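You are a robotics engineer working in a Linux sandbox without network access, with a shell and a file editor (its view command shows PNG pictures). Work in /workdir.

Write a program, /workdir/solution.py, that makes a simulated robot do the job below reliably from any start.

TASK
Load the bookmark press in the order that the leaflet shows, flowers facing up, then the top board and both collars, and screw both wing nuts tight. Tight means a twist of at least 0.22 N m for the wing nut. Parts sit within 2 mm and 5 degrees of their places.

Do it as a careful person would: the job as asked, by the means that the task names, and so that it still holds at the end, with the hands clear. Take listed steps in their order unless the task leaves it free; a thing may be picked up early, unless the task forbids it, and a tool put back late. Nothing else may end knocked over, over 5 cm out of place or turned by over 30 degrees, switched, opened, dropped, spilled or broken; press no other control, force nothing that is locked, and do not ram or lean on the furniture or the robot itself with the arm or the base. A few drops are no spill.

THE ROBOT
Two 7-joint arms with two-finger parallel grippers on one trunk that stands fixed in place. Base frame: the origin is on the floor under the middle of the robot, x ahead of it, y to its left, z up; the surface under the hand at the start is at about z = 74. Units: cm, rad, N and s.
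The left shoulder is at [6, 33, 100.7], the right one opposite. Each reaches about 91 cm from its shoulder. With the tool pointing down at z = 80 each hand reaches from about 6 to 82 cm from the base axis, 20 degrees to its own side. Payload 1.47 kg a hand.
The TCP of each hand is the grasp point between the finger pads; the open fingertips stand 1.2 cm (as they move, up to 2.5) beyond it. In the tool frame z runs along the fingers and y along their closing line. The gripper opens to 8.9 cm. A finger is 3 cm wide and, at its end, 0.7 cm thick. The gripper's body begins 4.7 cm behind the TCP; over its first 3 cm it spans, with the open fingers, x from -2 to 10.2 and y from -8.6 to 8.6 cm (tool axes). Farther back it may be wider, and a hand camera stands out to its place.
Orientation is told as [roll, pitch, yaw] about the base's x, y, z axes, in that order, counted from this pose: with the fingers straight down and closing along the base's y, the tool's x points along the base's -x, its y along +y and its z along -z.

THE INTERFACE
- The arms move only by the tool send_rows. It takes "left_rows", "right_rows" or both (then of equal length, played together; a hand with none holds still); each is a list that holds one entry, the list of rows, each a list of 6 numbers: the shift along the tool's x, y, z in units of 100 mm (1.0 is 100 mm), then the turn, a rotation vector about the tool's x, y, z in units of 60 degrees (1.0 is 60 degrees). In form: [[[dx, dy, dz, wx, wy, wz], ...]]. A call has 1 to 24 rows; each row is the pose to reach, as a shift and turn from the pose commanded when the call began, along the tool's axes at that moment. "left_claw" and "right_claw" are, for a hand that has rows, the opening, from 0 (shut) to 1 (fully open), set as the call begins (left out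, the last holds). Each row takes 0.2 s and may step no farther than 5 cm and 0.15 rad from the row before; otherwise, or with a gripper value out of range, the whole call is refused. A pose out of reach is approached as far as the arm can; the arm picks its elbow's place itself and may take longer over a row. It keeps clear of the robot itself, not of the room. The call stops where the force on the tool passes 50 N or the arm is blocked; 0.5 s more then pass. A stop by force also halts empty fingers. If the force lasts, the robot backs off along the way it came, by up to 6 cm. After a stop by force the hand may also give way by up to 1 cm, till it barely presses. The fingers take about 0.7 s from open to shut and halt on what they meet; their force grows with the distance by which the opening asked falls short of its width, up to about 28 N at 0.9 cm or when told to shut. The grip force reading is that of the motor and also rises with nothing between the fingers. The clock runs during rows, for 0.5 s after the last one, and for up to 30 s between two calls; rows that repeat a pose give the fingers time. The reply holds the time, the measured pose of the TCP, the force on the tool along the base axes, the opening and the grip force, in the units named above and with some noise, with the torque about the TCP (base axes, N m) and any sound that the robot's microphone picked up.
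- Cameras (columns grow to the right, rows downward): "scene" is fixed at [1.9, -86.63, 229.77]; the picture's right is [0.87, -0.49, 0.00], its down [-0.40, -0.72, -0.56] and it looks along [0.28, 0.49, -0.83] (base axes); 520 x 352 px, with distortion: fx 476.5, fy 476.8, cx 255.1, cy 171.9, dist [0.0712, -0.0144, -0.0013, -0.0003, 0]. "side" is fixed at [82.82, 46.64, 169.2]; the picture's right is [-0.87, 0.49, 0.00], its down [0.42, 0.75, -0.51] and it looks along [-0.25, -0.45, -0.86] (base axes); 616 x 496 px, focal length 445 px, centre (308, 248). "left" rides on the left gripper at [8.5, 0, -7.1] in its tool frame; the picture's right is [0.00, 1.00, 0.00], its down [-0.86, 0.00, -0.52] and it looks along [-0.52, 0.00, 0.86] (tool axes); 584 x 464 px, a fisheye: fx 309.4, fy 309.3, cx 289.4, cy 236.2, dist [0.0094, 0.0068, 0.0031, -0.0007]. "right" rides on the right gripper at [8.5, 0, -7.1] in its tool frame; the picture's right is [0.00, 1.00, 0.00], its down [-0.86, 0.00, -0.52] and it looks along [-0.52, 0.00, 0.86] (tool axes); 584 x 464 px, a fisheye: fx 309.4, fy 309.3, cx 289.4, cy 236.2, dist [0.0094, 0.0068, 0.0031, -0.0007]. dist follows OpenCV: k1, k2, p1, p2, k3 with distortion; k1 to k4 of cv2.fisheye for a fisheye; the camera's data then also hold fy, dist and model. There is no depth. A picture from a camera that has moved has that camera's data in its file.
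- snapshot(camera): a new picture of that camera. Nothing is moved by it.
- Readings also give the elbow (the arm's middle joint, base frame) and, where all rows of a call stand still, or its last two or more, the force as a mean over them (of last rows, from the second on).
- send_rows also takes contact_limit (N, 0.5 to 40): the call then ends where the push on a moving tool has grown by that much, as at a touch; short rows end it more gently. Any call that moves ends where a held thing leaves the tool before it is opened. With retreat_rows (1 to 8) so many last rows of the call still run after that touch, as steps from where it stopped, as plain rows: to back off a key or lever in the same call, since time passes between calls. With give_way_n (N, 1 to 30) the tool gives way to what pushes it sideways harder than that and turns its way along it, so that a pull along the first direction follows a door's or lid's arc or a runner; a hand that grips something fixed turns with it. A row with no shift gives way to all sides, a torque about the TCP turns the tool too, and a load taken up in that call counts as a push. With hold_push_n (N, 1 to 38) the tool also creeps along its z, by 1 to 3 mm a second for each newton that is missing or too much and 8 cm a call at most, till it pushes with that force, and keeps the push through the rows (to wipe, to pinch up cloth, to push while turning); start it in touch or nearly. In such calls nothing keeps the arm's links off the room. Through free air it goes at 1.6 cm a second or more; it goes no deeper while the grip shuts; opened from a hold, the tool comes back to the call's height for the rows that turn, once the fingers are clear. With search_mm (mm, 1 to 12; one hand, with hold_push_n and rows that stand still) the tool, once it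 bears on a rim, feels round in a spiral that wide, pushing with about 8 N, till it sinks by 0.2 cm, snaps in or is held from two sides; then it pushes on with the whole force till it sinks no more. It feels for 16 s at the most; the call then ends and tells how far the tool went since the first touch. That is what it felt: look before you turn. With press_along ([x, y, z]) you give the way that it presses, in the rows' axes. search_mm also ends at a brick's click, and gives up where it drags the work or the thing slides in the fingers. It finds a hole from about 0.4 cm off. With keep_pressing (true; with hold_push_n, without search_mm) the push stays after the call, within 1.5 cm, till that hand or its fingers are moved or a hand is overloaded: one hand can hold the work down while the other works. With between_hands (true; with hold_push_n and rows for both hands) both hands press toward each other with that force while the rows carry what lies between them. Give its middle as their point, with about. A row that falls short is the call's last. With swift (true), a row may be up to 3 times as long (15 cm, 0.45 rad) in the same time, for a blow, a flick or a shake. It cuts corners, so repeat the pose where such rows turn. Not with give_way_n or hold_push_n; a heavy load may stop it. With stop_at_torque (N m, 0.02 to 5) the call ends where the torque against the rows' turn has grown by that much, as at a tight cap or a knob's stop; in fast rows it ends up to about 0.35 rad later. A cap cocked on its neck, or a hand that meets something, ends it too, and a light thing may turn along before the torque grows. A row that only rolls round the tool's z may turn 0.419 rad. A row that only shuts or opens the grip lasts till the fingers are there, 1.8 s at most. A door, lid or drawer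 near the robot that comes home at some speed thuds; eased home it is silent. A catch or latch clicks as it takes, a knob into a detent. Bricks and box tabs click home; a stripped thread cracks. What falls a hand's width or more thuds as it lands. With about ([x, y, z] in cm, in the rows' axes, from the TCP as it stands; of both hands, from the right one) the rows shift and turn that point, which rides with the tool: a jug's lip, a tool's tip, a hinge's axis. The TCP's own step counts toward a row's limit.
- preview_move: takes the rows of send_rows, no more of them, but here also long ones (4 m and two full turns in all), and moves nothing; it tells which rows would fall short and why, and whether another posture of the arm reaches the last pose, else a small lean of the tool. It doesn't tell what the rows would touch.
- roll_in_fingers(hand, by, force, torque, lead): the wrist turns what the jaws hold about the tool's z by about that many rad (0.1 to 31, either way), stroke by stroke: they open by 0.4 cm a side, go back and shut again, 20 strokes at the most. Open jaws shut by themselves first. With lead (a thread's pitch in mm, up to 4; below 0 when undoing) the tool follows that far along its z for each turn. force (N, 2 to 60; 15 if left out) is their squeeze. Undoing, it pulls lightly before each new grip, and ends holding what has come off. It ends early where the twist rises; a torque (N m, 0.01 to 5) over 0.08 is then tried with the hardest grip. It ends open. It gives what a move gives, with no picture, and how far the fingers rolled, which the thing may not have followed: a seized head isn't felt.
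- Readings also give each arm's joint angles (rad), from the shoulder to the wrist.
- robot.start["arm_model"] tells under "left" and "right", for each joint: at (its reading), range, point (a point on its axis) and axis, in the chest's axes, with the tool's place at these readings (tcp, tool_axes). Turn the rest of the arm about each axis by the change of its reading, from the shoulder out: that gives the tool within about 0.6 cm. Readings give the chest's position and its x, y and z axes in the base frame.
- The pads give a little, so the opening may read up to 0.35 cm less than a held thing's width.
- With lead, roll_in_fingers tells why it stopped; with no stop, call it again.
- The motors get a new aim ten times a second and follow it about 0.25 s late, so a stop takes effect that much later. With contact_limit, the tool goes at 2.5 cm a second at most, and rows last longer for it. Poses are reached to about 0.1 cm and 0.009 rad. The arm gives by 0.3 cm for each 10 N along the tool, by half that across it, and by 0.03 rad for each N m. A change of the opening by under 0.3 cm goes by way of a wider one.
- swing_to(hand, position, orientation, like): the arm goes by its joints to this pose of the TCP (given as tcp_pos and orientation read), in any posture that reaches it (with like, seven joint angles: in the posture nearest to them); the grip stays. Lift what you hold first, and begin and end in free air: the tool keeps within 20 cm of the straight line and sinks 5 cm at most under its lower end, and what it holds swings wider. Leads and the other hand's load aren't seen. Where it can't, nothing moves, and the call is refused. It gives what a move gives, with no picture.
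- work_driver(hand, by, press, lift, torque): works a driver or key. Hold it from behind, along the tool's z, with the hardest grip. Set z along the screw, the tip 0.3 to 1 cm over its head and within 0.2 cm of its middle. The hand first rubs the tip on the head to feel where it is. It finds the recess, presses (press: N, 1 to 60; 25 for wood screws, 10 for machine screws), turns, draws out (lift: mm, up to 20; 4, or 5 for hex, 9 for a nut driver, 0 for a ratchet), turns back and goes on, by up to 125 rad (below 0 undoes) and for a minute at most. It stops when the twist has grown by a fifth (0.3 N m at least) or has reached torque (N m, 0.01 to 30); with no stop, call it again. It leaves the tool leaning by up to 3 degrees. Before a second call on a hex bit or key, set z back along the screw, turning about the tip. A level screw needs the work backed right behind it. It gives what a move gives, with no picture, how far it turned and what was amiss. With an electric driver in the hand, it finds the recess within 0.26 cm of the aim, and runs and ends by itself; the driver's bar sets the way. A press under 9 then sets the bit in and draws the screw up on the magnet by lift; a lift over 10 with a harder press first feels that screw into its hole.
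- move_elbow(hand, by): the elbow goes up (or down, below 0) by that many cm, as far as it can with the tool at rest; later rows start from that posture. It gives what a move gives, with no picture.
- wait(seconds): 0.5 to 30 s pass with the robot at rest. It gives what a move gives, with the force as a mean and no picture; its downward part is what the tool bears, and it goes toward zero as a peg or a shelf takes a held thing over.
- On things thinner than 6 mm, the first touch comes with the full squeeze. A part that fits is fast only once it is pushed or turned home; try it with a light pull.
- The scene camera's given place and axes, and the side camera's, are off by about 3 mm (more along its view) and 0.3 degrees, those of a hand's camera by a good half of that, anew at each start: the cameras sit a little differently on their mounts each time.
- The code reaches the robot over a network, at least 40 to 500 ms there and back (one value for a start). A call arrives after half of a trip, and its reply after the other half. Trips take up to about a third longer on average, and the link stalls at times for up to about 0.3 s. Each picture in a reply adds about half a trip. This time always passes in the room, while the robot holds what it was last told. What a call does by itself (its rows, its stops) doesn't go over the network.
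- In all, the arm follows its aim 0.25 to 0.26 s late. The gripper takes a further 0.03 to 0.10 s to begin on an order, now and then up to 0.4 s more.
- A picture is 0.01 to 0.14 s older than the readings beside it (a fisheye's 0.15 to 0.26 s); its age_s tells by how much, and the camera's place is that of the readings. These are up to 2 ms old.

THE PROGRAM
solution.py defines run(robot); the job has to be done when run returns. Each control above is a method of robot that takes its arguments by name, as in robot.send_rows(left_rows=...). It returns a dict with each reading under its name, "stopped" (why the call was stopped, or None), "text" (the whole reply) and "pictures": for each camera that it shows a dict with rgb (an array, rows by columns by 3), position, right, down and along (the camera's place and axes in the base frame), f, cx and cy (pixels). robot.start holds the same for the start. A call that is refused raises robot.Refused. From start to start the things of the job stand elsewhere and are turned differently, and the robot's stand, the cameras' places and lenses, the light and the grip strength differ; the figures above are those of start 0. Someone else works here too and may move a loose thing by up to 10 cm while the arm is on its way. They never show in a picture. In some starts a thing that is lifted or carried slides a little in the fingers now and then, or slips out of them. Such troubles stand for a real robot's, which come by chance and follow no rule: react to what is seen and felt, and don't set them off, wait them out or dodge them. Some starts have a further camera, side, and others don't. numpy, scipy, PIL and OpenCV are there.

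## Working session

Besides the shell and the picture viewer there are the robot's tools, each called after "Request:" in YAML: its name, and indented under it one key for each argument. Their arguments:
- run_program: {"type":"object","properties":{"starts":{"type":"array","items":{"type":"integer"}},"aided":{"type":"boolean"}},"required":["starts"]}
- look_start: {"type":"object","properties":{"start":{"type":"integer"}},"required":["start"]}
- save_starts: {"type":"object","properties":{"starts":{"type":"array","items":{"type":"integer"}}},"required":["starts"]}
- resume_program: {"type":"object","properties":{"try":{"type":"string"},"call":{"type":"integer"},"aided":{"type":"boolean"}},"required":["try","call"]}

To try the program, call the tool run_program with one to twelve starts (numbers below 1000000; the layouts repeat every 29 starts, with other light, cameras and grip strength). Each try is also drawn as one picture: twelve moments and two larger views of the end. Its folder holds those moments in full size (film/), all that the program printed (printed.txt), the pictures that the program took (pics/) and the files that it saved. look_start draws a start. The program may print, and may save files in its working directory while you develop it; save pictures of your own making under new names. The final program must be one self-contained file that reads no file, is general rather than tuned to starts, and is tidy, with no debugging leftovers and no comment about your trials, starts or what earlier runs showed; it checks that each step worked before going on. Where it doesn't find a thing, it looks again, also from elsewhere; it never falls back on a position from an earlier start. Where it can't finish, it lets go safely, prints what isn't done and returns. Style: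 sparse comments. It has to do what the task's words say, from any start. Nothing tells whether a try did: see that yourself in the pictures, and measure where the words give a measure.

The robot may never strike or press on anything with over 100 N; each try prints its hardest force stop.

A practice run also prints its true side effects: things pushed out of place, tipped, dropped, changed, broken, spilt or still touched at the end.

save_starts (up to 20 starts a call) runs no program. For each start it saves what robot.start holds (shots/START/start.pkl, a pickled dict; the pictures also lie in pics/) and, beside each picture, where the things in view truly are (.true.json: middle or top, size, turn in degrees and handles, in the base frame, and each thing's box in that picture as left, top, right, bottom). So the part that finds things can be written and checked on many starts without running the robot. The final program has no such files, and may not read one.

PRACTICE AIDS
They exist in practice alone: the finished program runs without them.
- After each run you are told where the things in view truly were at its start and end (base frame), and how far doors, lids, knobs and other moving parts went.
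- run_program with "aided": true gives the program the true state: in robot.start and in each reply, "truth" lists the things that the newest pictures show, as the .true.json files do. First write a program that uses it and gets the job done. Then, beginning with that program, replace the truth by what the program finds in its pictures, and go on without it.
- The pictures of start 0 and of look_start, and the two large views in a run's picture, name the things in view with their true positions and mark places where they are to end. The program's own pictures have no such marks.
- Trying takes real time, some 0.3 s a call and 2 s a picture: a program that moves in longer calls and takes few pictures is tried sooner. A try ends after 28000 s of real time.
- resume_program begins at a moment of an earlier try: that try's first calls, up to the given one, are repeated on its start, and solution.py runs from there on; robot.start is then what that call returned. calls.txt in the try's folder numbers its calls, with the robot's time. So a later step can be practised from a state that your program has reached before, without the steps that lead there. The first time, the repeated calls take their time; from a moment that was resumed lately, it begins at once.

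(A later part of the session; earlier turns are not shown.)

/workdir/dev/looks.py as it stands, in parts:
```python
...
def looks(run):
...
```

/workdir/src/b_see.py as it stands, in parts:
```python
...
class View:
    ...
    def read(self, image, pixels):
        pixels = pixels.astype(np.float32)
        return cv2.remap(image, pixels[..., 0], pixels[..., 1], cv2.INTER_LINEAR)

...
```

```bash
cd /workdir && sed -n 1,330p src/b_see.py
```

```text
# ---------------------------------------------------------------- seeing


class View:
    """A hand camera's picture. Its views share the camera's mounting error `fix` and colour cast."""

    def __init__(self, picture, fix, tool, opening, cast=None):
        self.rgb, self.fix, self.tool = picture["rgb"].astype(np.float32), fix, tool
        u, _, v = np.linalg.svd(np.array([picture[k] for k in ("right", "down", "along")], float).T)
        self.given = Pose(picture["position"], u @ v)
        self.focal = vec(picture["f"], picture.get("fy", picture["f"]))
        self.centre = vec(picture["cx"], picture["cy"])
        self.lens = np.r_[np.array(picture["dist"])[3::-1], 1]
        rows, cols = np.indices(self.rgb.shape[:2])
        self.free = (np.hypot(cols - self.centre[0], rows - self.centre[1]) < 325).astype(np.uint8)
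        self.free = cv2.copyMakeBorder(self.free[3:-3, 3:-3], 3, 3, 3, 3, cv2.BORDER_CONSTANT, value=0)
        inner, tip = opening / 2, fingertip(opening)
        self.hide(tool.at(grid([-2, 2], [-4, 0, 4], [-4.4, -6])))
        for side in (-1, 1):
            self.hide(tool.at(grid([-1.65, 1.65], [side * (inner - 0.1), side * (inner + 1.1)], [tip, tip - 4.5])))
            knuckle = grid([-1.7, 1.7], [side * inner, side * (inner + 2.0)], [tip - 3.9])
            self.hide(tool.at(np.r_[knuckle, grid([-1.7, 1.7], [side * 2.5, side * 7.5], [-5.0, -6.0])]))
        self.cast = self.table_cast() if cast is None else cast

    @property
    def camera(self):
        return self.given * Pose(self.fix[:3], rot(*self.fix[3:]))

    def pixel(self, points):
        q = self.camera.local(points)
        r = np.hypot(q[..., 0], q[..., 1]) + 1e-9
        angle = np.minimum(np.arctan2(r, q[..., 2]), 1.5)
        return q[..., :2] * (angle * np.polyval(self.lens, angle ** 2) / r)[..., None] * self.focal + self.centre

    def hide(self, points):
        cv2.fillConvexPoly(self.free, cv2.convexHull(self.pixel(points).round().astype(np.int32)), 0)

    def read(self, image, pixels):
        pixels = pixels.astype(np.float32)
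        return cv2.remap(image, pixels[..., 0], pixels[..., 1], cv2.INTER_LINEAR)

    def sees(self, points):
        return self.read(self.free, self.pixel(points)[None])[0] > 0

    def colours(self, points):
        """Log colours at those of the points that are in sight."""
        return np.log(self.read(self.rgb, self.pixel(points)[None])[0][self.sees(points)] + 10)

    def table_cast(self):
        wood = self.colours(grid(np.arange(33, 78, 1.5), np.arange(-54, 55, 1.5), [TABLE]))
        return np.percentile(wood[:, 1:] - wood[:, :1], 25, axis=0) - TABLE_HUES

    def hues(self, colours):
        """Green and blue against red, without the cast."""
        return np.moveaxis(colours[..., 1:] - colours[..., :1] - self.cast.astype(np.float32), -1, 0)


def line(a, b, count):
    a, b = np.array(a, float), np.array(b, float)
    return a + (b - a) * ((np.arange(count) + 0.5) / count)[:, None], np.tile((b - a) / norm(b - a), (count, 1))


def arc(x, z, radius, count, middle=0.0, span=2 * np.pi):
    a = middle + span * ((np.arange(count) + 0.5) / count - 0.5)
    return np.c_[x + radius * np.cos(a), radius * np.sin(a), 0 * a + z], np.c_[-np.sin(a), np.cos(a), 0 * a]


def flanks(x, low, high, radius, eye, count):
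    side = radius * heading(np.arctan2(eye[1], eye[0] - x) + np.pi / 2)
    return [line(vec(x, 0, low) + s * side, vec(x, 0, high) + s * side, count) for s in (-1, 1)]


def outline(kind, eye):
    """A part's edges as seen from `eye`, in its own axes: features of (points, tangents)."""
    if kind == "tip":
        return [arc(0, 0, TIP_R, 20)]
    if kind == "studs":
        return [arc(x, STUD_TOP, TIP_R, 16) if abs(eye[0] - x) + abs(eye[1]) < 0.45 * (eye[2] - STUD_TOP)
                else join(flanks(x, STUD_TOP - 1.6, STUD_TOP - 0.1, STUD_R, eye, 10)) for x in (-STUD_X, STUD_X)]
    if kind == "toppled collar":
        flat = Pose([-0.5, 0, 0.95], rot(0, np.pi / 2, 0))
        x, y, z = flat.local(eye)
        rims = [arc(0, end, 1.0, 16, np.arctan2(y, x), 6.2 if seen else 2.6) for end, seen in ((0, z < 0), (1, z > 1))]
        return [(flat.at(p), t @ flat.R.T) for p, t in rims + [join(flanks(0, 0.1, 0.9, 1.0, (x, y), 5))]]
    length, width, height = SIZE[kind]
    facing = np.arctan2(eye[1], eye[0])
    if kind == "rest":
        return [join([line([x + d, y - 4, height], [x + d, y + 4, height], 8)
                      for x in (-RAIL_X, RAIL_X) for d in (-0.38, 0.38)]) for y in SLOTS]
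    if kind == "collar":
        return [arc(0, height, 1.0, 32), arc(0, height, 0.35, 14)]
    if kind == "nut":
        hub = [arc(0, HUB_TOP, HUB_R, 20, s * np.pi / 2, 2.4) for s in (-1, 1)]
        foot = [arc(0, 0, HUB_R, 5, facing + s * 0.7, 0.6) for s in (-1, 1)]
        wings = [[line([s * 0.7, y, 1.2], [s * 1.2, y, 2.0], 3) for y in (-0.15, 0.15)]
                 + [line([s * 1.2, y, 2.05], [s * 1.8, y, 2.0], 4) for y in (-0.15, 0.15)] for s in (-1, 1)]
        return [join(hub), join(foot)] + [join(w) for w in wings]
    bevel = 0.05 * (height > 1)
    x, y = length / 2 - bevel, width / 2 - bevel
    features = []
    for s in (-1, 1):
        for a, b, count, outside in (([-x + 0.3, s * y], [x - 0.3, s * y], 32, s * eye[1] > y),
                                     ([s * x, -y + 0.3], [s * x, y - 0.3], 14, s * eye[0] > x)):
            z = height / 2 if outside and height < 1 else height - bevel / 2
            features.append(line(a + [z], b + [z], count))
    if kind == "base":
        return features + outline("studs", eye)
    return features + [arc(s * STUD_X, height, HOLE_R, 12) for s in (-1, 1)]


def join(features):
    return tuple(np.concatenate(part) for part in zip(*features))


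def match_edges(view, thing, reach, faintest=0.03):
    """Searches `reach` pixels across each edge. Gives points, pixel errors, their gradients and features."""
    features = outline(thing.kind, thing.pose.local(view.camera.p))
    label = np.concatenate([np.full(len(f[0]), i) for i, f in enumerate(features)])
    local, tangents = join(features)
    points = thing.pose.at(local)
    pixels = view.pixel(points)
    slope = np.stack([view.pixel(points + 0.01 * axis) - pixels for axis in np.eye(3)], -1) / 0.01
    along = np.einsum("nij,nj->ni", slope, tangents @ thing.pose.R.T)
    along /= norm(along)[:, None] + 1e-9
    across = along[:, ::-1] * [1, -1]
    steps = np.arange(-reach - 1, reach + 1.01, 0.5)
    probes = pixels[:, None] + across[:, None] * steps[:, None]
    profile = sum(view.read(view.rgb, probes + k * along[:, None]) for k in (-0.8, 0, 0.8)) / 3
    strength = norm(tint((profile[:, 2:] - profile[:, :-2]) / (profile.mean(1, keepdims=True) + 25)))
    a, b, c = strength[:, :-2], strength[:, 1:-1], strength[:, 2:]
    peaks = np.sqrt(b) * (b >= a) * (b > c) * np.exp(-0.8 * (steps[2:-2] / reach) ** 2)
    pick = np.arange(len(points)), peaks.argmax(1)
    error = steps[2:-2][pick[1]] + 0.25 * (a - c)[pick] / np.minimum((a - 2 * b + c)[pick], -1e-6)
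    error[(b[pick] < faintest) | (peaks[pick] == 0)] = 99
    seen = view.read(view.free, probes[:, [0, len(steps) // 2, -1]]).all(1)
    return points[seen], error[seen], np.einsum("ni,nij->nj", across, slope)[seen], label[seen]


def tint(change):
    """Weighs a relative change of colour: hue counts for more than brightness, which the wood grain varies."""
    return 1.4 * (change - 0.55 * change.mean(-1, keepdims=True))


def support(view, thing):
    """For each feature in sight, the share of it that the picture bears out."""
    _, error, _, label = match_edges(view, thing, 3, 0.055)
    return {i: np.mean(abs(error[label == i]) < 1.1) for i in set(label) if (label == i).sum() > 4}


def pose_rows(points, gradient, pose):
    return np.c_[gradient @ pose.R, np.cross(points - pose.p, gradient) @ pose.R]


def weights(error, reach):
    return (abs(error) < 50) / (1 + (error / (0.25 * reach)) ** 2) / 0.6 ** 2


def upright(shift, turn):
    return vec(shift, shift, 0.005, 0.001, 0.001, turn)


# How far a part may be off its guessed pose, along and about its own axes.
FLAT = vec(9, 9, 0.01, 0.001, 0.001, 1)
LOOSE = vec(9, 9, 1, 0.3, 0.1, 1)
FALLEN = vec(9, 9, 2, 0.4, 0.2, 1)
IN_JAWS = vec(1.5, 0.1, 0.3, 0.002, 0.15, 0.02)


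def refine(views, thing, slack=FLAT, reaches=(7, 7, 5, 4, 3, 2, 2)):
    """Fits the part's pose to the edges in the pictures."""
    thing, total = thing.put(thing.pose), np.zeros(6)
    for reach in reaches:
        points, error, gradient, _ = join([match_edges(view, thing, reach) for view in views])
        rows, w = pose_rows(points, gradient, thing.pose), weights(error, reach)
        stiffness = np.diag(1 / slack ** 2)
        step = np.linalg.solve(rows.T * w @ rows + stiffness + np.eye(6), rows.T * w @ error - stiffness @ total)
        thing.pose, total = thing.pose * Pose(step[:3], rot(*step[3:])), total + step
    return thing


def calibrate(views, things):
    """Adjusts both cameras' mounting errors together with the poses of level parts."""
    fixes = list({id(v.fix): v.fix for v in views}.values())
    slot = {id(f): 6 * i for i, f in enumerate(fixes + things)}
    slack = np.r_[np.tile([0.3] * 3 + [0.004] * 3, len(fixes)), np.tile(FLAT / 3, len(things))]
    total = np.r_[np.concatenate(fixes), np.zeros(6 * len(things))]
    for reach in (8, 7, 6, 5, 4, 3, 3, 2, 2, 2):
        lhs, rhs = np.diag(1 / slack ** 2), -total / slack ** 2
        for view, thing in itertools.product(views, things):
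            points, error, gradient, _ = match_edges(view, thing, reach)
            rows = np.c_[-pose_rows(points, gradient, view.camera), pose_rows(points, gradient, thing.pose)]
            index = np.r_[slot[id(view.fix)] + np.arange(6), slot[id(thing)] + np.arange(6)]
            w = weights(error, reach)
            lhs[np.ix_(index, index)] += rows.T * w @ rows
            rhs[index] += rows.T * w @ error
        steps = np.linalg.solve(lhs, rhs).reshape(-1, 6)
        total += steps.ravel()
        for fix, step in zip(fixes, steps):
            fix += step
        for thing, step in zip(things, steps[len(fixes):]):
            thing.pose = thing.pose * Pose(step[:3], rot(*step[3:]))


class Plan:
    """A picture redrawn from above at height z, as a field of edge directions."""
    PAD = 45

    def __init__(self, view, z, cell, soft):
        self.z, self.cell = z, cell
        eye = view.camera.p
        span = min(48.0, 2.0 * (eye[2] - z))
        low, high = np.maximum(eye[:2] - span, [15, -75]), np.minimum(eye[:2] + span, [108, 75])
        x, y = np.meshgrid(*(np.arange(a, b, cell) for a, b in zip(low, high)))
        self.points = np.stack([x, y, 0 * x + z], -1)
        pixels = view.pixel(self.points)
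        seen = view.read(view.free, pixels) * (norm(self.points[..., :2] - eye[:2]) < span)
        self.seen = cv2.erode(seen, np.ones((3, 3))) > 0
        image = cv2.GaussianBlur(view.read(cv2.GaussianBlur(view.rgb, (0, 0), 0.6), pixels), (0, 0), 0.7)
        image = tint(np.log(image + 25))
        slope = (cv2.Sobel(image, -1, 0, 1) - 1j * cv2.Sobel(image, -1, 1, 0)) / 8
        field = (slope ** 2).sum(-1) / ((abs(slope) ** 2).sum(-1) + soft ** 2) * self.seen
        self.field = [np.pad(cv2.GaussianBlur(part.astype(np.float32), (0, 0), 0.6), self.PAD)
                      for part in (field.real, field.imag)]

    def response(self, points, tangents):
        """How well a feature fits at each place of the plan."""
        rows, cols = self.seen.shape
        total = np.zeros((rows, cols), np.float32)
        for (j, i), (x, y) in zip(np.rint(points[:, :2] / self.cell).astype(int) + self.PAD, tangents[:, :2]):
            c, s = (part[i:i + rows, j:j + cols] for part in self.field)
            total += cv2.addWeighted(c, x * x - y * y, s, 2 * x * y, 0)
        return np.maximum(total / len(points), 0) + 0.03

    def candidates(self, features, yaws, floor, apart):
        """The places and yaws at which all the features fit, best first."""
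        maps = np.array([np.prod([self.response(p @ rot(0, 0, yaw).T, t @ rot(0, 0, yaw).T) for p, t in features], 0)
                         for yaw in yaws])
        best = maps.max(0) ** (1 / len(features))
        peaks = (best > floor) & (best == cv2.dilate(best, np.ones((int(apart / self.cell) | 1,) * 2)))
        found = [(best[i, j], self.points[i, j], yaws[maps[:, i, j].argmax()]) for i, j in np.argwhere(peaks)]
        return sorted(found, key=lambda f: -f[0])[:16]


PLATE_YAWS = np.arange(60) * np.pi / 60


def rectangle(kind):
    x, y = SIZE[kind][0] / 2, SIZE[kind][1] / 2
    return ([line([-x, s * y, 0], [x, s * y, 0], 14) for s in (-1, 1)]
            + [line([s * x, -y, 0], [s * x, y, 0], 6) for s in (-1, 1)])


def plate_kind(view, pose, height):
    """Tells the plates apart by their flowers and colour. None if too little of the face is in sight."""
    face, middle, rims = (view.colours(pose.at(grid(np.linspace(-x, x, 40), ys, [height])))
                          for x, ys in ((7.5, np.linspace(-2, 2, 11)), (3, [-0.5, 0, 0.5]), (3, [-2.3, 2.3])))
    if len(face) < 300 or min(len(middle), len(rims)) < 40:
        return None
    green, blue = view.hues(face)
    if np.mean((green < -0.25) & (blue > green + 0.35)) > 0.1:
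        return "white"
    if np.mean((green > 0.05) & (blue < green - 0.25)) > 0.07:
        return "pink"
    if np.median(middle[:, 1]) < np.median(rims[:, 1]) - 0.35:
        return "board"
    if np.median(blue) > -0.3 and np.mean(blue < green - 0.45) > 0.03:
        return "blue"
    if np.median(face[:, 0]) > np.log(250):
        return "glare"
    return "felt" if np.median(blue) > -0.33 else "card"


def quality(view, thing, hidden=0):
    """The share of the part's outline that the picture bears out; 0 if more than `hidden` features are unseen."""
    shares = list(support(view, thing).values())
    if len(shares) < len(outline(thing.kind, UP)) - hidden:
        return 0.0
    return float(np.mean(shares))


def borne_out(view, plate):
    return quality(view, plate, hidden=2) > 0.75 and min(support(view, plate).values()) > 0.25


def misfit(views, thing):
    return np.minimum(abs(np.concatenate([match_edges(view, thing, 3)[1] for view in views])), 1.5).mean()


def lay_flat(views, thing):
    """Refits a plate as lying level, if it nearly does so on the table or on a rest."""
    for z in (TABLE, TABLE + RAIL_TOP):
        if abs(thing.pose.p[2] - z) < 0.5 and thing.pose.tilt < 0.2:
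            flat = refine(views, thing.put(level(*thing.pose.p[:2], z, thing.pose.yaw)), FLAT, (5, 4, 3, 2, 2))
            if misfit(views, flat) < misfit(views, thing) + 0.08:
                return flat
    return thing


def best_fit(views, guesses, reaches):
    """The best of the fits from these guesses and from the last one rolled, since a side may pass for an edge."""
    pivot = Pose([0, 0, guesses[-1].size[2]])
    rolled = [guesses[-1].put(guesses[-1].pose * pivot * Pose([0, 0, 0], rot(roll, 0, 0)) * pivot.inv())
              for roll in (-0.24, -0.12, 0.12, 0.24)]
    fits = [refine(views, guess, LOOSE, reaches) for guess in guesses + rolled]
    return lay_flat(views, max(fits, key=lambda fit: sum(quality(view, fit, 4) for view in views)))


def fit_plate(view, guess):
    """The plate that lies about as the guess does, of whatever kind its face shows; None if there is none."""
    guess = refine([view], guess, LOOSE, (4, 4, 3, 3, 2, 2))
    face = quality(view, guess) > 0.7 and plate_kind(view, guess.pose, guess.size[2])
    if not face:
        return None
    kind, trust = ("card", 0.25) if face == "glare" else (face, 1.0)
    plate = Thing(kind, guess.pose * Pose([0, 0, guess.size[2] - SIZE[kind][2]]))
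    plate = lay_flat([view], refine([view], plate, LOOSE, (4, 3, 3, 2, 2)))
    plate.score = trust * quality(view, plate)
    whole = plate.score > 0.8 * trust and min(support(view, plate).values()) > 0.3
    return plate if whole and -1.2 < plate.body(30)[:, 2].min() - TABLE < 2.8 else None


def spot_plates(view):
    plan, found = Plan(view, TABLE + 1.6, 0.3, 0.07), []
    for score, p, yaw in plan.candidates(rectangle("card"), PLATE_YAWS, 0.24, 2.5):
        shapes = [("card", 0)] + [("board", roll) for roll in either_way(0.3) if score > 0.35]
        fits = (fit_plate(view, Thing(kind, level(*p, yaw) * Pose([0, 0, -SIZE[kind][2]], rot(roll, 0, 0))))
                for kind, roll in shapes)
        found += itertools.islice(filter(None, fits), 1)
    return distinct(found)
```

```bash
cd /workdir && sed -n 330,580p src/b_see.py; cat dev/looks.py; ls runs/036_start10075 | head -30
```

```text
def guess_fallen(views, kind, about):
    """Poses near a place at which a plate may be lying, leaning or propped on a stud."""
    postures = {TABLE + 2: grid(either_way(0.55), [0], [0]), TIP_Z - 1.5: grid([0], either_way(0.35), [0])}
    for view, (z, tilts) in itertools.product(views, postures.items()):
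        places = Plan(view, z, 0.3, 0.07).candidates(rectangle(kind), PLATE_YAWS, 0.12, 1.8)
        for (_, p, yaw), tilt in itertools.product(places, tilts):
            if norm((p - about)[:2]) < 16:
                yield level(*p, yaw) * Pose([0, 0, -0.4], rot(*tilt))


def spot_fallen(views, kind, about, guesses):
    """The plates at those guesses that may be of that kind, either way up, the likeliest first."""
    def facing(pose):
        return [view for view in views if pose.local(view.camera.p)[2] > 6]

    found, ranked = [], []
    for guess in (pose for pose in guesses if len(facing(pose)) > 1):
        plate = refine(facing(guess), Thing(kind, guess), FALLEN, (16, 14, 12, 10, 8, 6, 4, 3, 2))
        plate.score = np.mean([quality(view, plate, 3) for view in facing(guess)])
        if plate.score > 0.65:
            found.append(plate)
    for plate in (lay_flat(views, plate) for plate in distinct(found, coincide)):
        faces = [plate_kind(view, plate.pose, plate.size[2]) for view in facing(plate.pose)]
        debug("fallen", plate.pose.p, plate.pose.tilt, plate.score, faces)  #DBG
        if kind in faces or 2 * sum(face in PLAIN for face in faces) > len(faces):
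            plate.face_down = kind not in (*faces, *PLAIN)
            ranked.append((norm((plate.pose.p - about)[:2]) - 20 * faces.count(kind), plate))
    return [plate for _, plate in sorted(ranked, key=lambda entry: entry[0])]


def looks_like(view, plate):
    """False if the face is that of another kind of plate. Bare wood, card and felt may look alike."""
    alike = {"base": PLAIN, "card": PLAIN, "felt": PLAIN, "board": ("card", "glare")}.get(plate.kind, ())
    return plate_kind(view, plate.pose, plate.size[2]) in (None, plate.kind, *alike)


def spot_press(view, kind="base", z=TABLE):
    """The press, by its uppermost part, which is of that kind and has its underside at z."""
    plan, found = Plan(view, z + SIZE[kind][2], 0.3, 0.07), []
    for _, p, yaw in plan.candidates(rectangle(kind), PLATE_YAWS, 0.24, 2.5):
        top = refine([view], Thing(kind, level(*p[:2], z, yaw)), FLAT, (5, 4, 3, 3, 2, 2))
        studs = 1.0 if kind == "board" else quality(view, Thing("studs", top.pose.raised_to(TABLE)), 1)
        top.score = (2 * edge_share(view, top) + studs) / 3
        if top.score > 0.75 and looks_like(view, top):
            found.append(top)
    return distinct(found)


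def edge_share(view, plate):
    """How well the picture bears out a plate's sides and ends, of which one may be out of sight."""
    shares = [share for feature, share in support(view, plate).items() if feature < 4]
    return float(np.mean(shares)) if len(shares) > 2 else 0.0


def fit_studs(view, base):
    return refine([view], Thing("studs", base.raised_to(TABLE)), upright(0.1, 0.01), (4, 3, 3, 2, 2))


def threaded_share(view, plate):
    """How well the picture bears out a plate's edges, its holes, and the studs that stand in them."""
    holes = [share for feature, share in support(view, plate).items() if feature > 3]
    studs = list(support(view, fit_studs(view, plate.pose)).values())
    return (edge_share(view, plate) + np.mean(holes or 0) + np.mean(studs or 0)) / 3


def spot_tip(view, expected, reach):
    """Where the bright tip of a stud is, seen from above; None if it isn't near the expected place."""
    shifts = grid(*[np.arange(-reach, reach + 0.01, 0.03)] * 2, [0])
    disc, rim = (view.read(view.rgb, view.pixel(expected + shifts[:, None] + ring)).min(-1) for ring in
                 (np.r_[arc(0, 0, 0.16, 10)[0], arc(0, 0, 0.06, 3)[0]], arc(0, 0, 0.275, 16)[0]))
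    score = np.log((np.percentile(disc, 20, axis=1) + 20) / (np.percentile(rim, 75, axis=1) + 20))
    tip = refine([view], Thing("tip", Pose(expected + shifts[score.argmax()])), FLAT, (2, 2, 2))
    debug("tip", tip.pose.p - expected, score.max(), quality(view, tip))  #DBG
    return tip.pose.p if score.max() > 0.15 and score.max() + quality(view, tip) > 0.8 else None


def wing_yaw(view, nut):
    """The yaw at which the most grey lies where the tops of the wings would be."""
    tops = np.array([[s * x, 0, z] for s in (-1, 1) for x, z in ((0.9, 1.6), (1.1, 1.9), (1.35, 2.1), (1.6, 2.05))])
    yaws = np.arange(45) * np.pi / 45
    points = np.array([(nut.pose * level(0, 0, 0, yaw)).at(tops) for yaw in yaws])
    blue = np.log(view.read(view.rgb, view.pixel(points)) + 10) @ vec(-0.7, 0, 1)
    return yaws[blue.mean(1).argmax()]


def small_kind(view, p):
    """Whether the ring round `p` is brass or steel, as against what lies about it."""
    ring, about = view.colours(p + arc(0, 0, 0.52, 16)[0]), view.colours(p + arc(0, 0, 2.3, 24)[0])
    if len(ring) < 12 or len(about) < 12:
        return None
    green, blue = view.hues(np.median(ring, 0))
    table_green, table_blue = view.hues(np.median(about, 0))
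    if not (-0.55 < table_green < -0.03 and table_blue < -0.15):
        return None
    if np.median(ring[:, :2]) > np.log(255):
        return "glare"
    if blue - green < table_blue - table_green - 0.12 or (green > table_green + 0.1 and blue < green - 0.3):
        return "collar"
    return "nut" if blue > table_blue + 0.2 and blue > -0.45 else None


def fit_small(view, kind, p, reaches):
    part = Thing(kind, level(*p))
    if kind == "nut":
        part.pose = level(*p, wing_yaw(view, part))
    return refine([view], part, FLAT, reaches)


def fit_toppled_collar(view, p, shifts=(0,)):
    guesses = (level(p[0] + x, p[1] + y, p[2], yaw) for x, y, yaw in grid(shifts, shifts, np.arange(12) * np.pi / 12))
    return max((refine([view], Thing("toppled collar", guess)) for guess in guesses), key=lambda t: quality(view, t))


def spot_small(view, z=TABLE):
    """The collars and nuts that stand at that height."""
    plan, found = Plan(view, z + 0.95, 0.12, 0.1), []
    for kind, radius in (("collar", 1.0), ("nut", HUB_R)):
        rings = [arc(0, 0, radius, 8, a, np.pi / 2) for a in np.arange(4) * np.pi / 2] + [arc(0, 0, 0.33, 8)]
        for score, p, _ in plan.candidates(rings, [0], 0.3, 1.5):
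            colour, foot = small_kind(view, p), vec(*p[:2], z)
            if colour in (kind, "glare"):
                part = fit_small(view, kind, foot, (3, 3, 2, 2))
                part.score = score + 0.3 * quality(view, part)
                if part.score > 0.55:
                    found.append(part)
                elif colour == "collar" and quality(view, on_rim := fit_toppled_collar(view, foot)) > 0.85:
                    found.append(on_rim)
    return distinct(found)


# A wing's outline, and the pitch and roll of a nut that stands, lies on its side or rests on its wings.
WING = ((0.65, 0.9), (0.95, 2.1), (1.55, 2.1), (1.82, 1.75), (1.8, 1.35), (1.15, 0.35), (0.735, 0.15))
POSTURES = ((0, 0), (1.57, 0), (1.57, 0.3), (1.57, -0.3), (2.03, 0))


def steel(view, xs, ys):
    """How grey the picture is over that grid, at the height of a nut's middle, and where it shows the grid."""
    pixels = view.pixel(grid(xs, ys, [TABLE + 0.8]).reshape(len(xs), len(ys), 3))
    return view.hues(np.log(view.read(view.rgb, pixels) + 10))[1], view.read(view.free, pixels)


def steel_spots(views):
    """The places at which two of the pictures show something small and grey."""
    xs, ys, near = np.arange(25, 95, 0.25), np.arange(-60, 60, 0.25), np.ones((17, 17))
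    maps = [np.zeros((len(xs), len(ys)))]
    for grey, seen in (steel(view, xs, ys) for view in views):
        maps.append(cv2.morphologyEx(cv2.GaussianBlur(grey, (0, 0), 2), cv2.MORPH_TOPHAT, near) * cv2.erode(seen, near))
    score = np.sort(maps, 0)[-2]
    return [vec(xs[i], ys[j], TABLE) for i, j in np.argwhere((score > 0.15) & (score == cv2.dilate(score, near)))]


def nut_solids(pitch, roll, yaw):
    """The hub and wings of a nut that lies so, with the middle between its wing tips over the origin."""
    hub = np.r_[arc(0, 0, HUB_R, 14)[0], arc(0, HUB_TOP, HUB_R, 14)[0]]
    wings = np.array([(x, y, z) for y, z in WING for x in (-0.15, 0.15)])
    R = rot(0, 0, yaw) @ rot(0, pitch, 0) @ rot(0, 0, roll)
    solids = [(points - 1.4 * UP) @ R.T for points in (hub, wings, wings * [1, -1, 1])]
    return [points - np.concatenate(solids)[:, 2].min() * UP for points in solids]


def match_nut(views, p, cell=0.1, half=28):
    """The nut near `p` whose silhouettes fit the pictures best. The wings of a toppled one point along its x."""
    offsets, best = cell * np.arange(-half - 16, half + 17), Thing("nut", Pose(p))
    patches = [(view.camera.p - p, *steel(view, p[0] + offsets, p[1] + offsets)) for view in views]
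    patches = [(eye / eye[2], grey) for eye, grey, seen in patches if seen[half:-half, half:-half].all()]
    for (pitch, roll), yaw in itertools.product(POSTURES if patches else (), np.arange(30) * np.pi / 15):
        fit, solids = 0, nut_solids(pitch, roll, yaw)
        for ray, grey in patches:
            stencil = np.zeros((2 * half + 1,) * 2, np.float32)
            for points in solids:
                shadow = (points - (points[:, 2:] - 0.8) * ray)[:, 1::-1] / cell + half
                cv2.fillConvexPoly(stencil, cv2.convexHull(np.rint(shadow).astype(np.int32)), 1)
            fit += cv2.matchTemplate(grey, stencil, cv2.TM_CCOEFF_NORMED) / len(patches)
        if fit.max() > best.score:
            x, y = p[:2] + offsets[half:][list(np.unravel_index(fit.argmax(), fit.shape))]
            kind, turn = ("toppled nut", 0) if pitch else ("nut", np.pi / 2)
            best = Thing(kind, level(x, y, TABLE, yaw + turn), fit.max())
            best.pitch = pitch, roll, len(patches)  #DBG
    patches and debug("match", p, best.kind, best.pose.p, best.pose.yaw, best.score, getattr(best, "pitch", ""))  #DBG
    return best


def same_place(a, b):
    return a.small == b.small and norm((a.pose.p - b.pose.p)[:2]) < (1.5 if a.small else 3.5)


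def coincide(a, b):
    return norm(a.pose.p - b.pose.p) < 0.8 and abs(wrap(a.pose.yaw - b.pose.yaw, np.pi)) < 0.06


def distinct(things, same=same_place):
    """Keeps the best of those that claim the same place."""
    kept = []
    for thing in sorted(things, key=lambda t: -t.score):
        if not any(same(thing, other) for other in kept):
            kept.append(thing)
    return kept


def bars(rest):
    """Points on the rails and cross bars of a rest."""
    return rest.pose.at(np.r_[grid([-6.6, -5.8, 5.8, 6.6], np.linspace(-16.5, 16.5, 56), [RAIL_TOP]),
                              grid(np.linspace(-6, 6, 21), [-16.4, -15.8, -15.2, 15.2, 15.8, 16.4], [0.4])])


def spot_rests(views, plates):
    """The rests under the plates that lie on rails."""
    rests = []
    for plate in plates:
        if abs(plate.pose.p[2] - TABLE - RAIL_TOP) < 0.15 and plate.pose.tilt < 0.02:
            for y in SLOTS:
                rest = Thing("rest", (plate.pose * Pose([0, -y, 0])).raised_to(TABLE))
                slots = rest.pose.at(grid([0], SLOTS, [RAIL_TOP]))
                shares = [support(view, rest) for view in views]
                rest.score = sum(2.0 if min(norm(p.pose.p - slot) for p in plates) < 0.8
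                                 else np.mean([s[i] for s in shares if i in s] or [0]) for i, slot in enumerate(slots))
                rests.append(rest)
    kept = []
    for rest in sorted(rests, key=lambda t: -t.score):
        if rest.score > 4.5 and all(norm(rest.pose.p - other.pose.p) > 27 for other in kept):
            kept.append(rest)
    return kept


def spot_leaflet(views):
    """The middle of the leaflet's lower edge: a long step from wood to white paper."""
    cell = 0.5
    x, y = np.meshgrid(np.arange(60, 105, cell), np.arange(-65, 65, cell))
    white, count = np.zeros(x.shape), np.full(x.shape, 0.1)
    for view in views:
        pixels = view.pixel(np.stack([x, y, 0 * x + TABLE], -1))
        seen = view.read(view.free, pixels)
        white += seen * (view.hues(np.log(view.read(view.rgb, pixels) + 10))[1] > -0.33)
        count += seen
    best, edge, beside = (0.5, None), np.arange(-20.5, 21, cell), [-24, -23, -22, 22, 23, 24]
    for yaw in np.linspace(-0.3, 0.3, 21):
        kernel = np.zeros((111, 111))
        for xs, ys, weight in (([0.5, 1], edge, 1), ([-0.5, -1], edge, -0.7), ([0.5, 1], beside, -0.3)):
            index = np.rint(level(0, 0, 0, yaw).at(grid(xs, ys, [0]))[:, 1::-1] / cell).astype(int) + 55
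            np.add.at(kernel, tuple(index.T), weight / len(index))
        score = cv2.filter2D(white / count, -1, kernel, borderType=cv2.BORDER_CONSTANT)
        if score.max() > best[0]:
            best = score.max(), level(x.flat[score.argmax()], y.flat[score.argmax()], TABLE, yaw)
    return best[1]


import sys; sys.path.insert(0,'/workdir/dev')
from data import *
import json,os
def looks(run):
    run=glob.glob(f'/workdir/runs/{run}*')[0]
    L=pickle.load(open(run+'/looks.pkl','rb')); P=sorted(glob.glob(run+'/pics/*.png')); P=P[len(P)-len(L):]
    final={l[1]:l[5] for l in L}
    def get(c,fix=None):
        i=int(np.argmin([abs(l[0]-c) for l in L])); l=L[i]; j=json.load(open(P[i][:-4]+'.json'))
        j['rgb']=cv2.imread(P[i])[...,::-1]
        v=View(j,final[l[1]].copy() if fix is None else fix,Pose(l[2],l[3]),l[4]); v.call=l[0]; v.opening=l[4]; return v
    get.calls=[l[0] for l in L]; get.dir=run
    return get
def crop(v,ths,centre,half=45,k=5,load=0):
    im=draw(v,ths,k,load); c=((v.pixel(centre)+.5)*k).astype(int); h=half*k
    im=cv2.copyMakeBorder(im,h,h,h,h,cv2.BORDER_CONSTANT); c=np.clip(c,0,[im.shape[1]-2*h,im.shape[0]-2*h]); im=im[c[1]:c[1]+2*h,c[0]:c[0]+2*h].copy()
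    cv2.putText(im,str(getattr(v,'call','')),(4,16),0,.55,(0,0,255),2); return im
def sheet(ims,n=4,name='a'):
    ims=list(ims)
    while len(ims)%n: ims.append(0*ims[0])
    cv2.imwrite(f'/workdir/view/{name}.png',np.vstack([np.hstack(ims[i:i+n]) for i in range(0,len(ims),n)]))
calls.txt
d073_held.jpg
d111_held.jpg
d181_held.jpg
d243_collar.jpg
d247_collar.jpg
d252_collar.jpg
d256_collar.jpg
film
film.png
log.txt
looks.pkl
pics
printed.txt
solution.py
```

```bash
cd /workdir && sed -i 's/v=View(j,final\[l\[1\]\].copy() if fix is None else fix,Pose(l\[2\],l\[3\]),l\[4\]); v.call/v=View(j,final[l[1]].copy() if fix is None else fix,Pose(l[2],l[3]),l[4],None if i==first[l[1]] else cast(l[1])); v.call/' dev/looks.py && python - <<'E'
s=open('/workdir/dev/looks.py').read()
s=s.replace("    def get(c,fix=None):","""    first={l[1]:i for i,l in reversed(list(enumerate(L)))}; casts={}
    def cast(side):
        if side not in casts: casts[side]=get(L[first[side]][0]).cast
        return casts[side]
    def get(c,fix=None):""")
open('/workdir/dev/looks.py','w').write(s)
E
sed -n 236,300p runs/036_start10075/log.txt | cut -c1-170; cat dev/data.py | head -30
```

```text
[198]  mv r 4 [ 71.06 -18.9   76.7 ] err [0.02 0.03 0.02] op 1.97 F [0.5 0.3 0.2] Tz 0.00 sag 0.04 J7 -0.02 {right_claw:0.000} 
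[199] small collar [-0.043  0.     2.7  ] [-0.068  0.047  2.7  ] {0:1.000 1:1.000} True
[200]  mv r 9 [ 71.02 -18.91  79.12] err [-0.02  0.02 -0.06] op 1.97 F [-0.5  0.7  0.5] Tz 0.01 sag 0.03 J7 -0.02  
[201]  mv r 12 [ 47.34 -13.46  85.48] err [-0.09 -0.08  0.08] op 1.97 F [ 0.3  0.5 -0.8] Tz 0.02 sag 0.02 J7 0.02  
[202] small collar [-0.068  0.047  2.7  ] [-0.011  0.063  2.7  ] {0:0.875 1:1.000} True
[202] tip [ 0.099 -0.042 -0.   ] 0.204 1.000
[203]  mv r 12 [ 54.35 -10.13  84.54] err [0.03 0.01 0.04] op 1.97 F [-1.   0.8 -0.3] Tz -0.01 sag 0.06 J7 0.04  
[204] small collar [-0.04   0.055  2.7  ] [-0.063  0.07   2.701] {0:1.000 1:1.000} True
[205]  mv r 9 [ 54.34 -10.19  82.14] err [ 0.02 -0.06  0.04] op 1.97 F [-0.4 -0.2  0.3] Tz -0.02 sag 0.06 J7 0.05 {contact_limit:3} 
[205] touch collar [ 0.015 -0.057 -1.86 ]
[206]  mv r 4 [ 54.35 -10.18  82.15] err [ 0.02 -0.03  0.04] op 3.96 F [0.8 1.  0. ] Tz 0.02 sag 0.07 J7 0.06 {right_claw:0.451} 
[207]  mv r 7 [ 54.32 -10.13  85.39] err [-0.01  0.02 -0.01] op 3.96 F [-0.7 -0.7  0. ] Tz -0.01 sag 0.05 J7 0.04  
[208]  mv r 8 [ 47.51 -13.46  85.43] err [-0.02 -0.01  0.03] op 8.87 F [-0.8 -0.5  1.2] Tz 0.00 sag 0.02 J7 0.02 {right_claw:1.000} 
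[209] tip [-0.005  0.044 -0.001] 0.176 0.850
[209] collar landed True [-0.012 -0.071  0.002] {0:0.750 1:0.786}
[209] DONE collar
[209] fetch collar [ 84.542 -31.051  74.   ] right False cost 2.600 skew 0.000 [-0.332  0.     3.065]
[210]  mv r 20 [ 84.25 -30.97  85.02] err [ 0.04  0.08 -0.05] op 8.87 F [ 0.2 -0.4  0. ] Tz 0.02 sag 0.01 J7 0.07 {right_claw:1.000} 
[212]  mv r 10 [ 84.27 -31.08  79.26] err [ 0.02  0.01 -0.01] op 3.98 F [ 0.4 -0.5 -0.2] Tz -0.01 sag 0.01 J7 0.08 {right_claw:0.451} 
[213]  mv r 7 [ 84.25 -31.08  77.07] err [0.   0.01 0.  ] op 3.98 F [-0.3  0.4  0.7] Tz 0.00 sag 0.02 J7 0.08 {contact_limit:4.000} 
[214]  mv r 4 [ 84.25 -31.07  77.14] err [0.   0.01 0.07] op 1.84 F [0.7 0.5 0.9] Tz 0.00 sag 0.03 J7 0.07 {right_claw:0.158} 
[215]  mv r 4 [ 84.25 -31.07  77.13] err [0.   0.01 0.06] op 1.84 F [-0.2 -0.1  2.3] Tz 0.04 sag 0.02 J7 0.07 {right_claw:0.000} 
[216] small collar [-1.616  0.     2.7  ] [-1.672  0.071  2.658] {0:1.000 1:1.000} True
[217]  mv r 9 [ 84.28 -31.15  79.58] err [ 0.03 -0.07  0.01] op 1.84 F [ 0.1 -0.5  0.1] Tz 0.02 sag 0.00 J7 0.07  
[217] restage [ 71. -27.  74.]
[218]  mv r 14 [ 70.68 -26.85  79.1 ] err [-0.06  0.08 -0.03] op 1.84 F [ 0.  -0.4 -0.7] Tz 0.03 sag 0.10 J7 0.20  
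[219]  mv r 2 [ 70.8  -26.88  78.65] err [0.06 0.05 0.02] op 1.84 F [-0.6 -1.3  0.3] Tz 0.00 sag 0.09 J7 0.20  
[220]  mv r 6 [ 70.73 -26.92  77.13] err [-0.01  0.01  0.1 ] op 1.84 F [ 0.1 -0.4  2.3] Tz -0.03 sag 0.10 J7 0.20 {contact_limit:3} 
[221]  mv r 4 [ 70.75 -26.92  77.04] err [ 0.01  0.01 -0.01] op 3.38 F [0.  0.3 0.5] Tz 0.01 sag 0.08 J7 0.20 {right_claw:0.377} 
[222]  mv r 8 [ 70.77 -26.92  81.04] err [ 0.03  0.01 -0.01] op 3.38 F [ 0.4  0.1 -0.6] Tz -0.02 sag 0.08 J7 0.19  
[222] fetch collar [ 71. -27.  74.] right True cost 0.000 skew 0.000 [0.    0.    2.672]
[223]  mv r 6 [ 71.   -26.99  81.61] err [ 0.    0.01 -0.06] op 8.89 F [ 0.1 -0.3  0.2] Tz -0.04 sag 0.02 J7 0.08 {right_claw:1.000} 
[225]  mv r 8 [ 70.94 -26.98  78.93] err [-0.04 -0.04  0.06] op 4.01 F [-0.6 -1.1  0.6] Tz 0.02 sag 0.01 J7 0.09 {right_claw:0.451} 
[226]  mv r 7 [ 70.99 -26.98  76.64] err [ 0.01 -0.04 -0.03] op 4.01 F [-0.5  0.6  0.3] Tz 0.00 sag 0.01 J7 0.09 {contact_limit:4.000} 
[227]  mv r 4 [ 70.99 -26.97  76.64] err [ 0.01 -0.01 -0.02] op 1.83 F [-0.2  0.6  0.5] Tz 0.03 sag 0.01 J7 0.09 {right_claw:0.158} 
[228]  mv r 4 [ 70.99 -26.97  76.64] err [ 0.01 -0.01 -0.02] op 1.83 F [-1.4 -0.8 -0.4] Tz 0.00 sag 0.01 J7 0.09 {right_claw:0.000} 
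[229] small collar [-0.004  0.     2.639] [-0.016  0.027  2.639] {0:1.000 1:1.000} True
[230]  mv r 9 [ 70.97 -26.94  79.22] err [-0.01  0.02  0.06] op 1.83 F [-0.4 -0.5 -0.6] Tz 0.02 sag 0.01 J7 0.09  
[231]  mv r 18 [46.97  2.56 85.25] err [-0.    0.16 -0.15] op 1.83 F [0.  0.6 0.3] Tz -0.02 sag 0.11 J7 0.09  
[232] small collar [-0.016  0.027  2.639] [-0.008  0.092  2.64 ] {0:1.000 1:0.857} True
[232] tip [-0.021 -0.012 -0.   ] 0.137 0.900
[233]  mv r 13 [53.5  -1.4  85.74] err [ 0.02  0.05 -0.06] op 1.83 F [ 0.6 -0.7 -0.4] Tz -0.02 sag 0.18 J7 -0.94  
[234] lid board [0.01  0.023 0.011] -0.003 {0:1.000 1:0.222 2:1.000 3:0.143 4:0.417 5:1.000} None share 0.694
[234] tip [-0.018  0.028  0.   ] 0.517 0.750
[235]  mv r 13 [46.97  2.44 85.33] err [ 0.02  0.01 -0.07] op 1.83 F [ 0.7 -0.3  0.5] Tz -0.01 sag 0.11 J7 0.08  
[236] small collar [-0.012  0.06   2.64 ] [-0.008  0.101  2.64 ] {0:1.000 1:0.786} True
[236] tip [-0.006 -0.005 -0.001] 0.199 0.750
[237]  mv r 12 [52.6   7.33 84.43] err [ 0.02 -0.07 -0.01] op 1.83 F [-0.7  0.  -1. ] Tz 0.01 sag 0.14 J7 0.10  
[238] small collar [-0.01  0.08  2.64] [-0.039  0.071  2.64 ] {0:1.000 1:1.000} True
[239]  mv r 9 [52.63  7.45 82.07] err [0.04 0.05 0.03] op 1.83 F [-0.4  0.3  1.5] Tz -0.01 sag 0.15 J7 0.10 {contact_limit:3} 
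[239] touch collar [ 0.041  0.045 -1.868]
[240]  mv r 4 [52.63  7.45 82.07] err [0.03 0.03 0.02] op 3.96 F [ 0.2  0.2 -0.6] Tz -0.03 sag 0.15 J7 0.10 {right_claw:0.451} 
[241]  mv r 7 [52.68  7.46 85.38] err [ 0.08  0.04 -0.02] op 3.96 F [-0.4 -0.1 -0.6] Tz 0.00 sag 0.15 J7 0.09  
[242]  mv r 8 [46.96  2.46 85.36] err [-0.03 -0.01 -0.04] op 8.90 F [ 0.2  0.2 -0.4] Tz 0.02 sag 0.11 J7 0.10 {right_claw:1.000} 
[243] tip [-0.052 -0.038 -0.   ] 0.105 0.800
[243] collar landed False [ 0.028 -0.006  0.002] {0:0.469 1:0.857}
[244]  mv r 13 [53.39 -1.29 85.76] err [-0.1   0.09 -0.04] op 8.90 F [0.  0.2 0.8] Tz -0.01 sag 0.19 J7 -0.93 {right_claw:1.000} 
[245] lid board [-0.042  0.057  0.018] -0.003 {0:1.000 1:0.500 2:1.000 3:0.143 4:0.333 5:0.500} board share 0.651
[245] tip [-0.046 -0.025 -0.001] 0.270 1.000
[246]  mv r 13 [46.96  2.41 85.43] err [ 0.02 -0.04  0.03] op 8.90 F [0.5 0.  0.2] Tz 0.00 sag 0.11 J7 0.08 {right_claw:1.000} 
[247] tip [ 0.004 -0.025 -0.001] 0.121 0.850
[247] collar landed False [0.069 0.009 0.002] {0:0.406 1:0.857}
[248]  mv r 13 [53.49 -1.38 85.82] err [0.04 0.02 0.02] op 8.90 F [ 1.2 -0.4  0.2] Tz 0.03 sag 0.18 J7 -0.94 {right_claw:1.000} 
[249] lid board [-0.015  0.017  0.014] -0.004 {0:1.000 1:0.500 2:0.969 3:0.071 4:0.333 5:0.500} board share 0.623
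[249] tip [-0.013  0.001 -0.   ] 0.279 0.950
import sys,pickle,numpy as np,cv2,glob,importlib.util,types
sys.path.insert(0,'/workdir/dev')
S=types.ModuleType('S'); exec(compile(''.join(open(f).read() for f in sorted(glob.glob('/workdir/src/*.py'))),'src','exec'),S.__dict__)
globals().update({k:v for k,v in S.__dict__.items() if not k.startswith('__')})
np.set_printoptions(precision=2,suppress=True,linewidth=170)
NAMES={'press base':'base','felt pad':'felt','pink blotter':'pink','white blotter':'white','blue blotter':'blue','corrugated card':'card','top board':'board','brass collar':'collar','wing nut':'nut'}
def tool(r,h): return Pose(r[h+'_tcp_pos'],Rotation.from_euler('xyz',r[h+'_orientation']).as_matrix()@np.diag([-1.,1,-1]))
def things(tr):
    out=[]
    for t in tr:
        if t['name'] in NAMES:
            k=NAMES[t['name']]; z=t['foot_top_z'][0]
            if k=='board': z=t['centre'][2]-.6
            th=Thing(k,level(*t['centre'][:2],z,np.radians(t['yaw']))); th.t=t; out.append(th)
    return out
def load(s,run='006'):
    D=pickle.load(open(glob.glob(f'/workdir/runs/{run}_start{s}/D.pkl')[0],'rb')); fix={'left':np.zeros(6),'right':np.zeros(6)}; V=[]
    for d in D:
        v=View(d['pic'],fix[d['h']],tool(d['r'],d['h']),d['r'][d['h']+'_opening']); v.tag=d['tag']; v.h=d['h']; v.truth=things(d['truth']); V.append(v)
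    return V,fix
def draw(v,ths,k=2,load=0):
    im=cv2.resize(v.rgb[...,::-1].astype(np.uint8),None,fx=k,fy=k,interpolation=cv2.INTER_CUBIC)
    cs,_=cv2.findContours(cv2.resize(v.free,None,fx=k,fy=k,interpolation=cv2.INTER_NEAREST),cv2.RETR_LIST,cv2.CHAIN_APPROX_SIMPLE); cv2.drawContours(im,cs,-1,(255,128,0),1)
    for t in ths:
        P,e,_,_=match_edges(v,t,3)
        for u,x in zip(v.pixel(P),e): cv2.circle(im,tuple(int(a) for a in ((u+.5)*k-.5)*8),8,(0,255,0) if abs(x)<1.1 else (0,0,255),-1,cv2.LINE_AA,3)
    return im
def loadcal(s):
    V,fix=load(s); f,T=pickle.load(open(f'/tmp/cal{s}.pkl','rb'))
    for h in fix: fix[h][:]=f[h]
```

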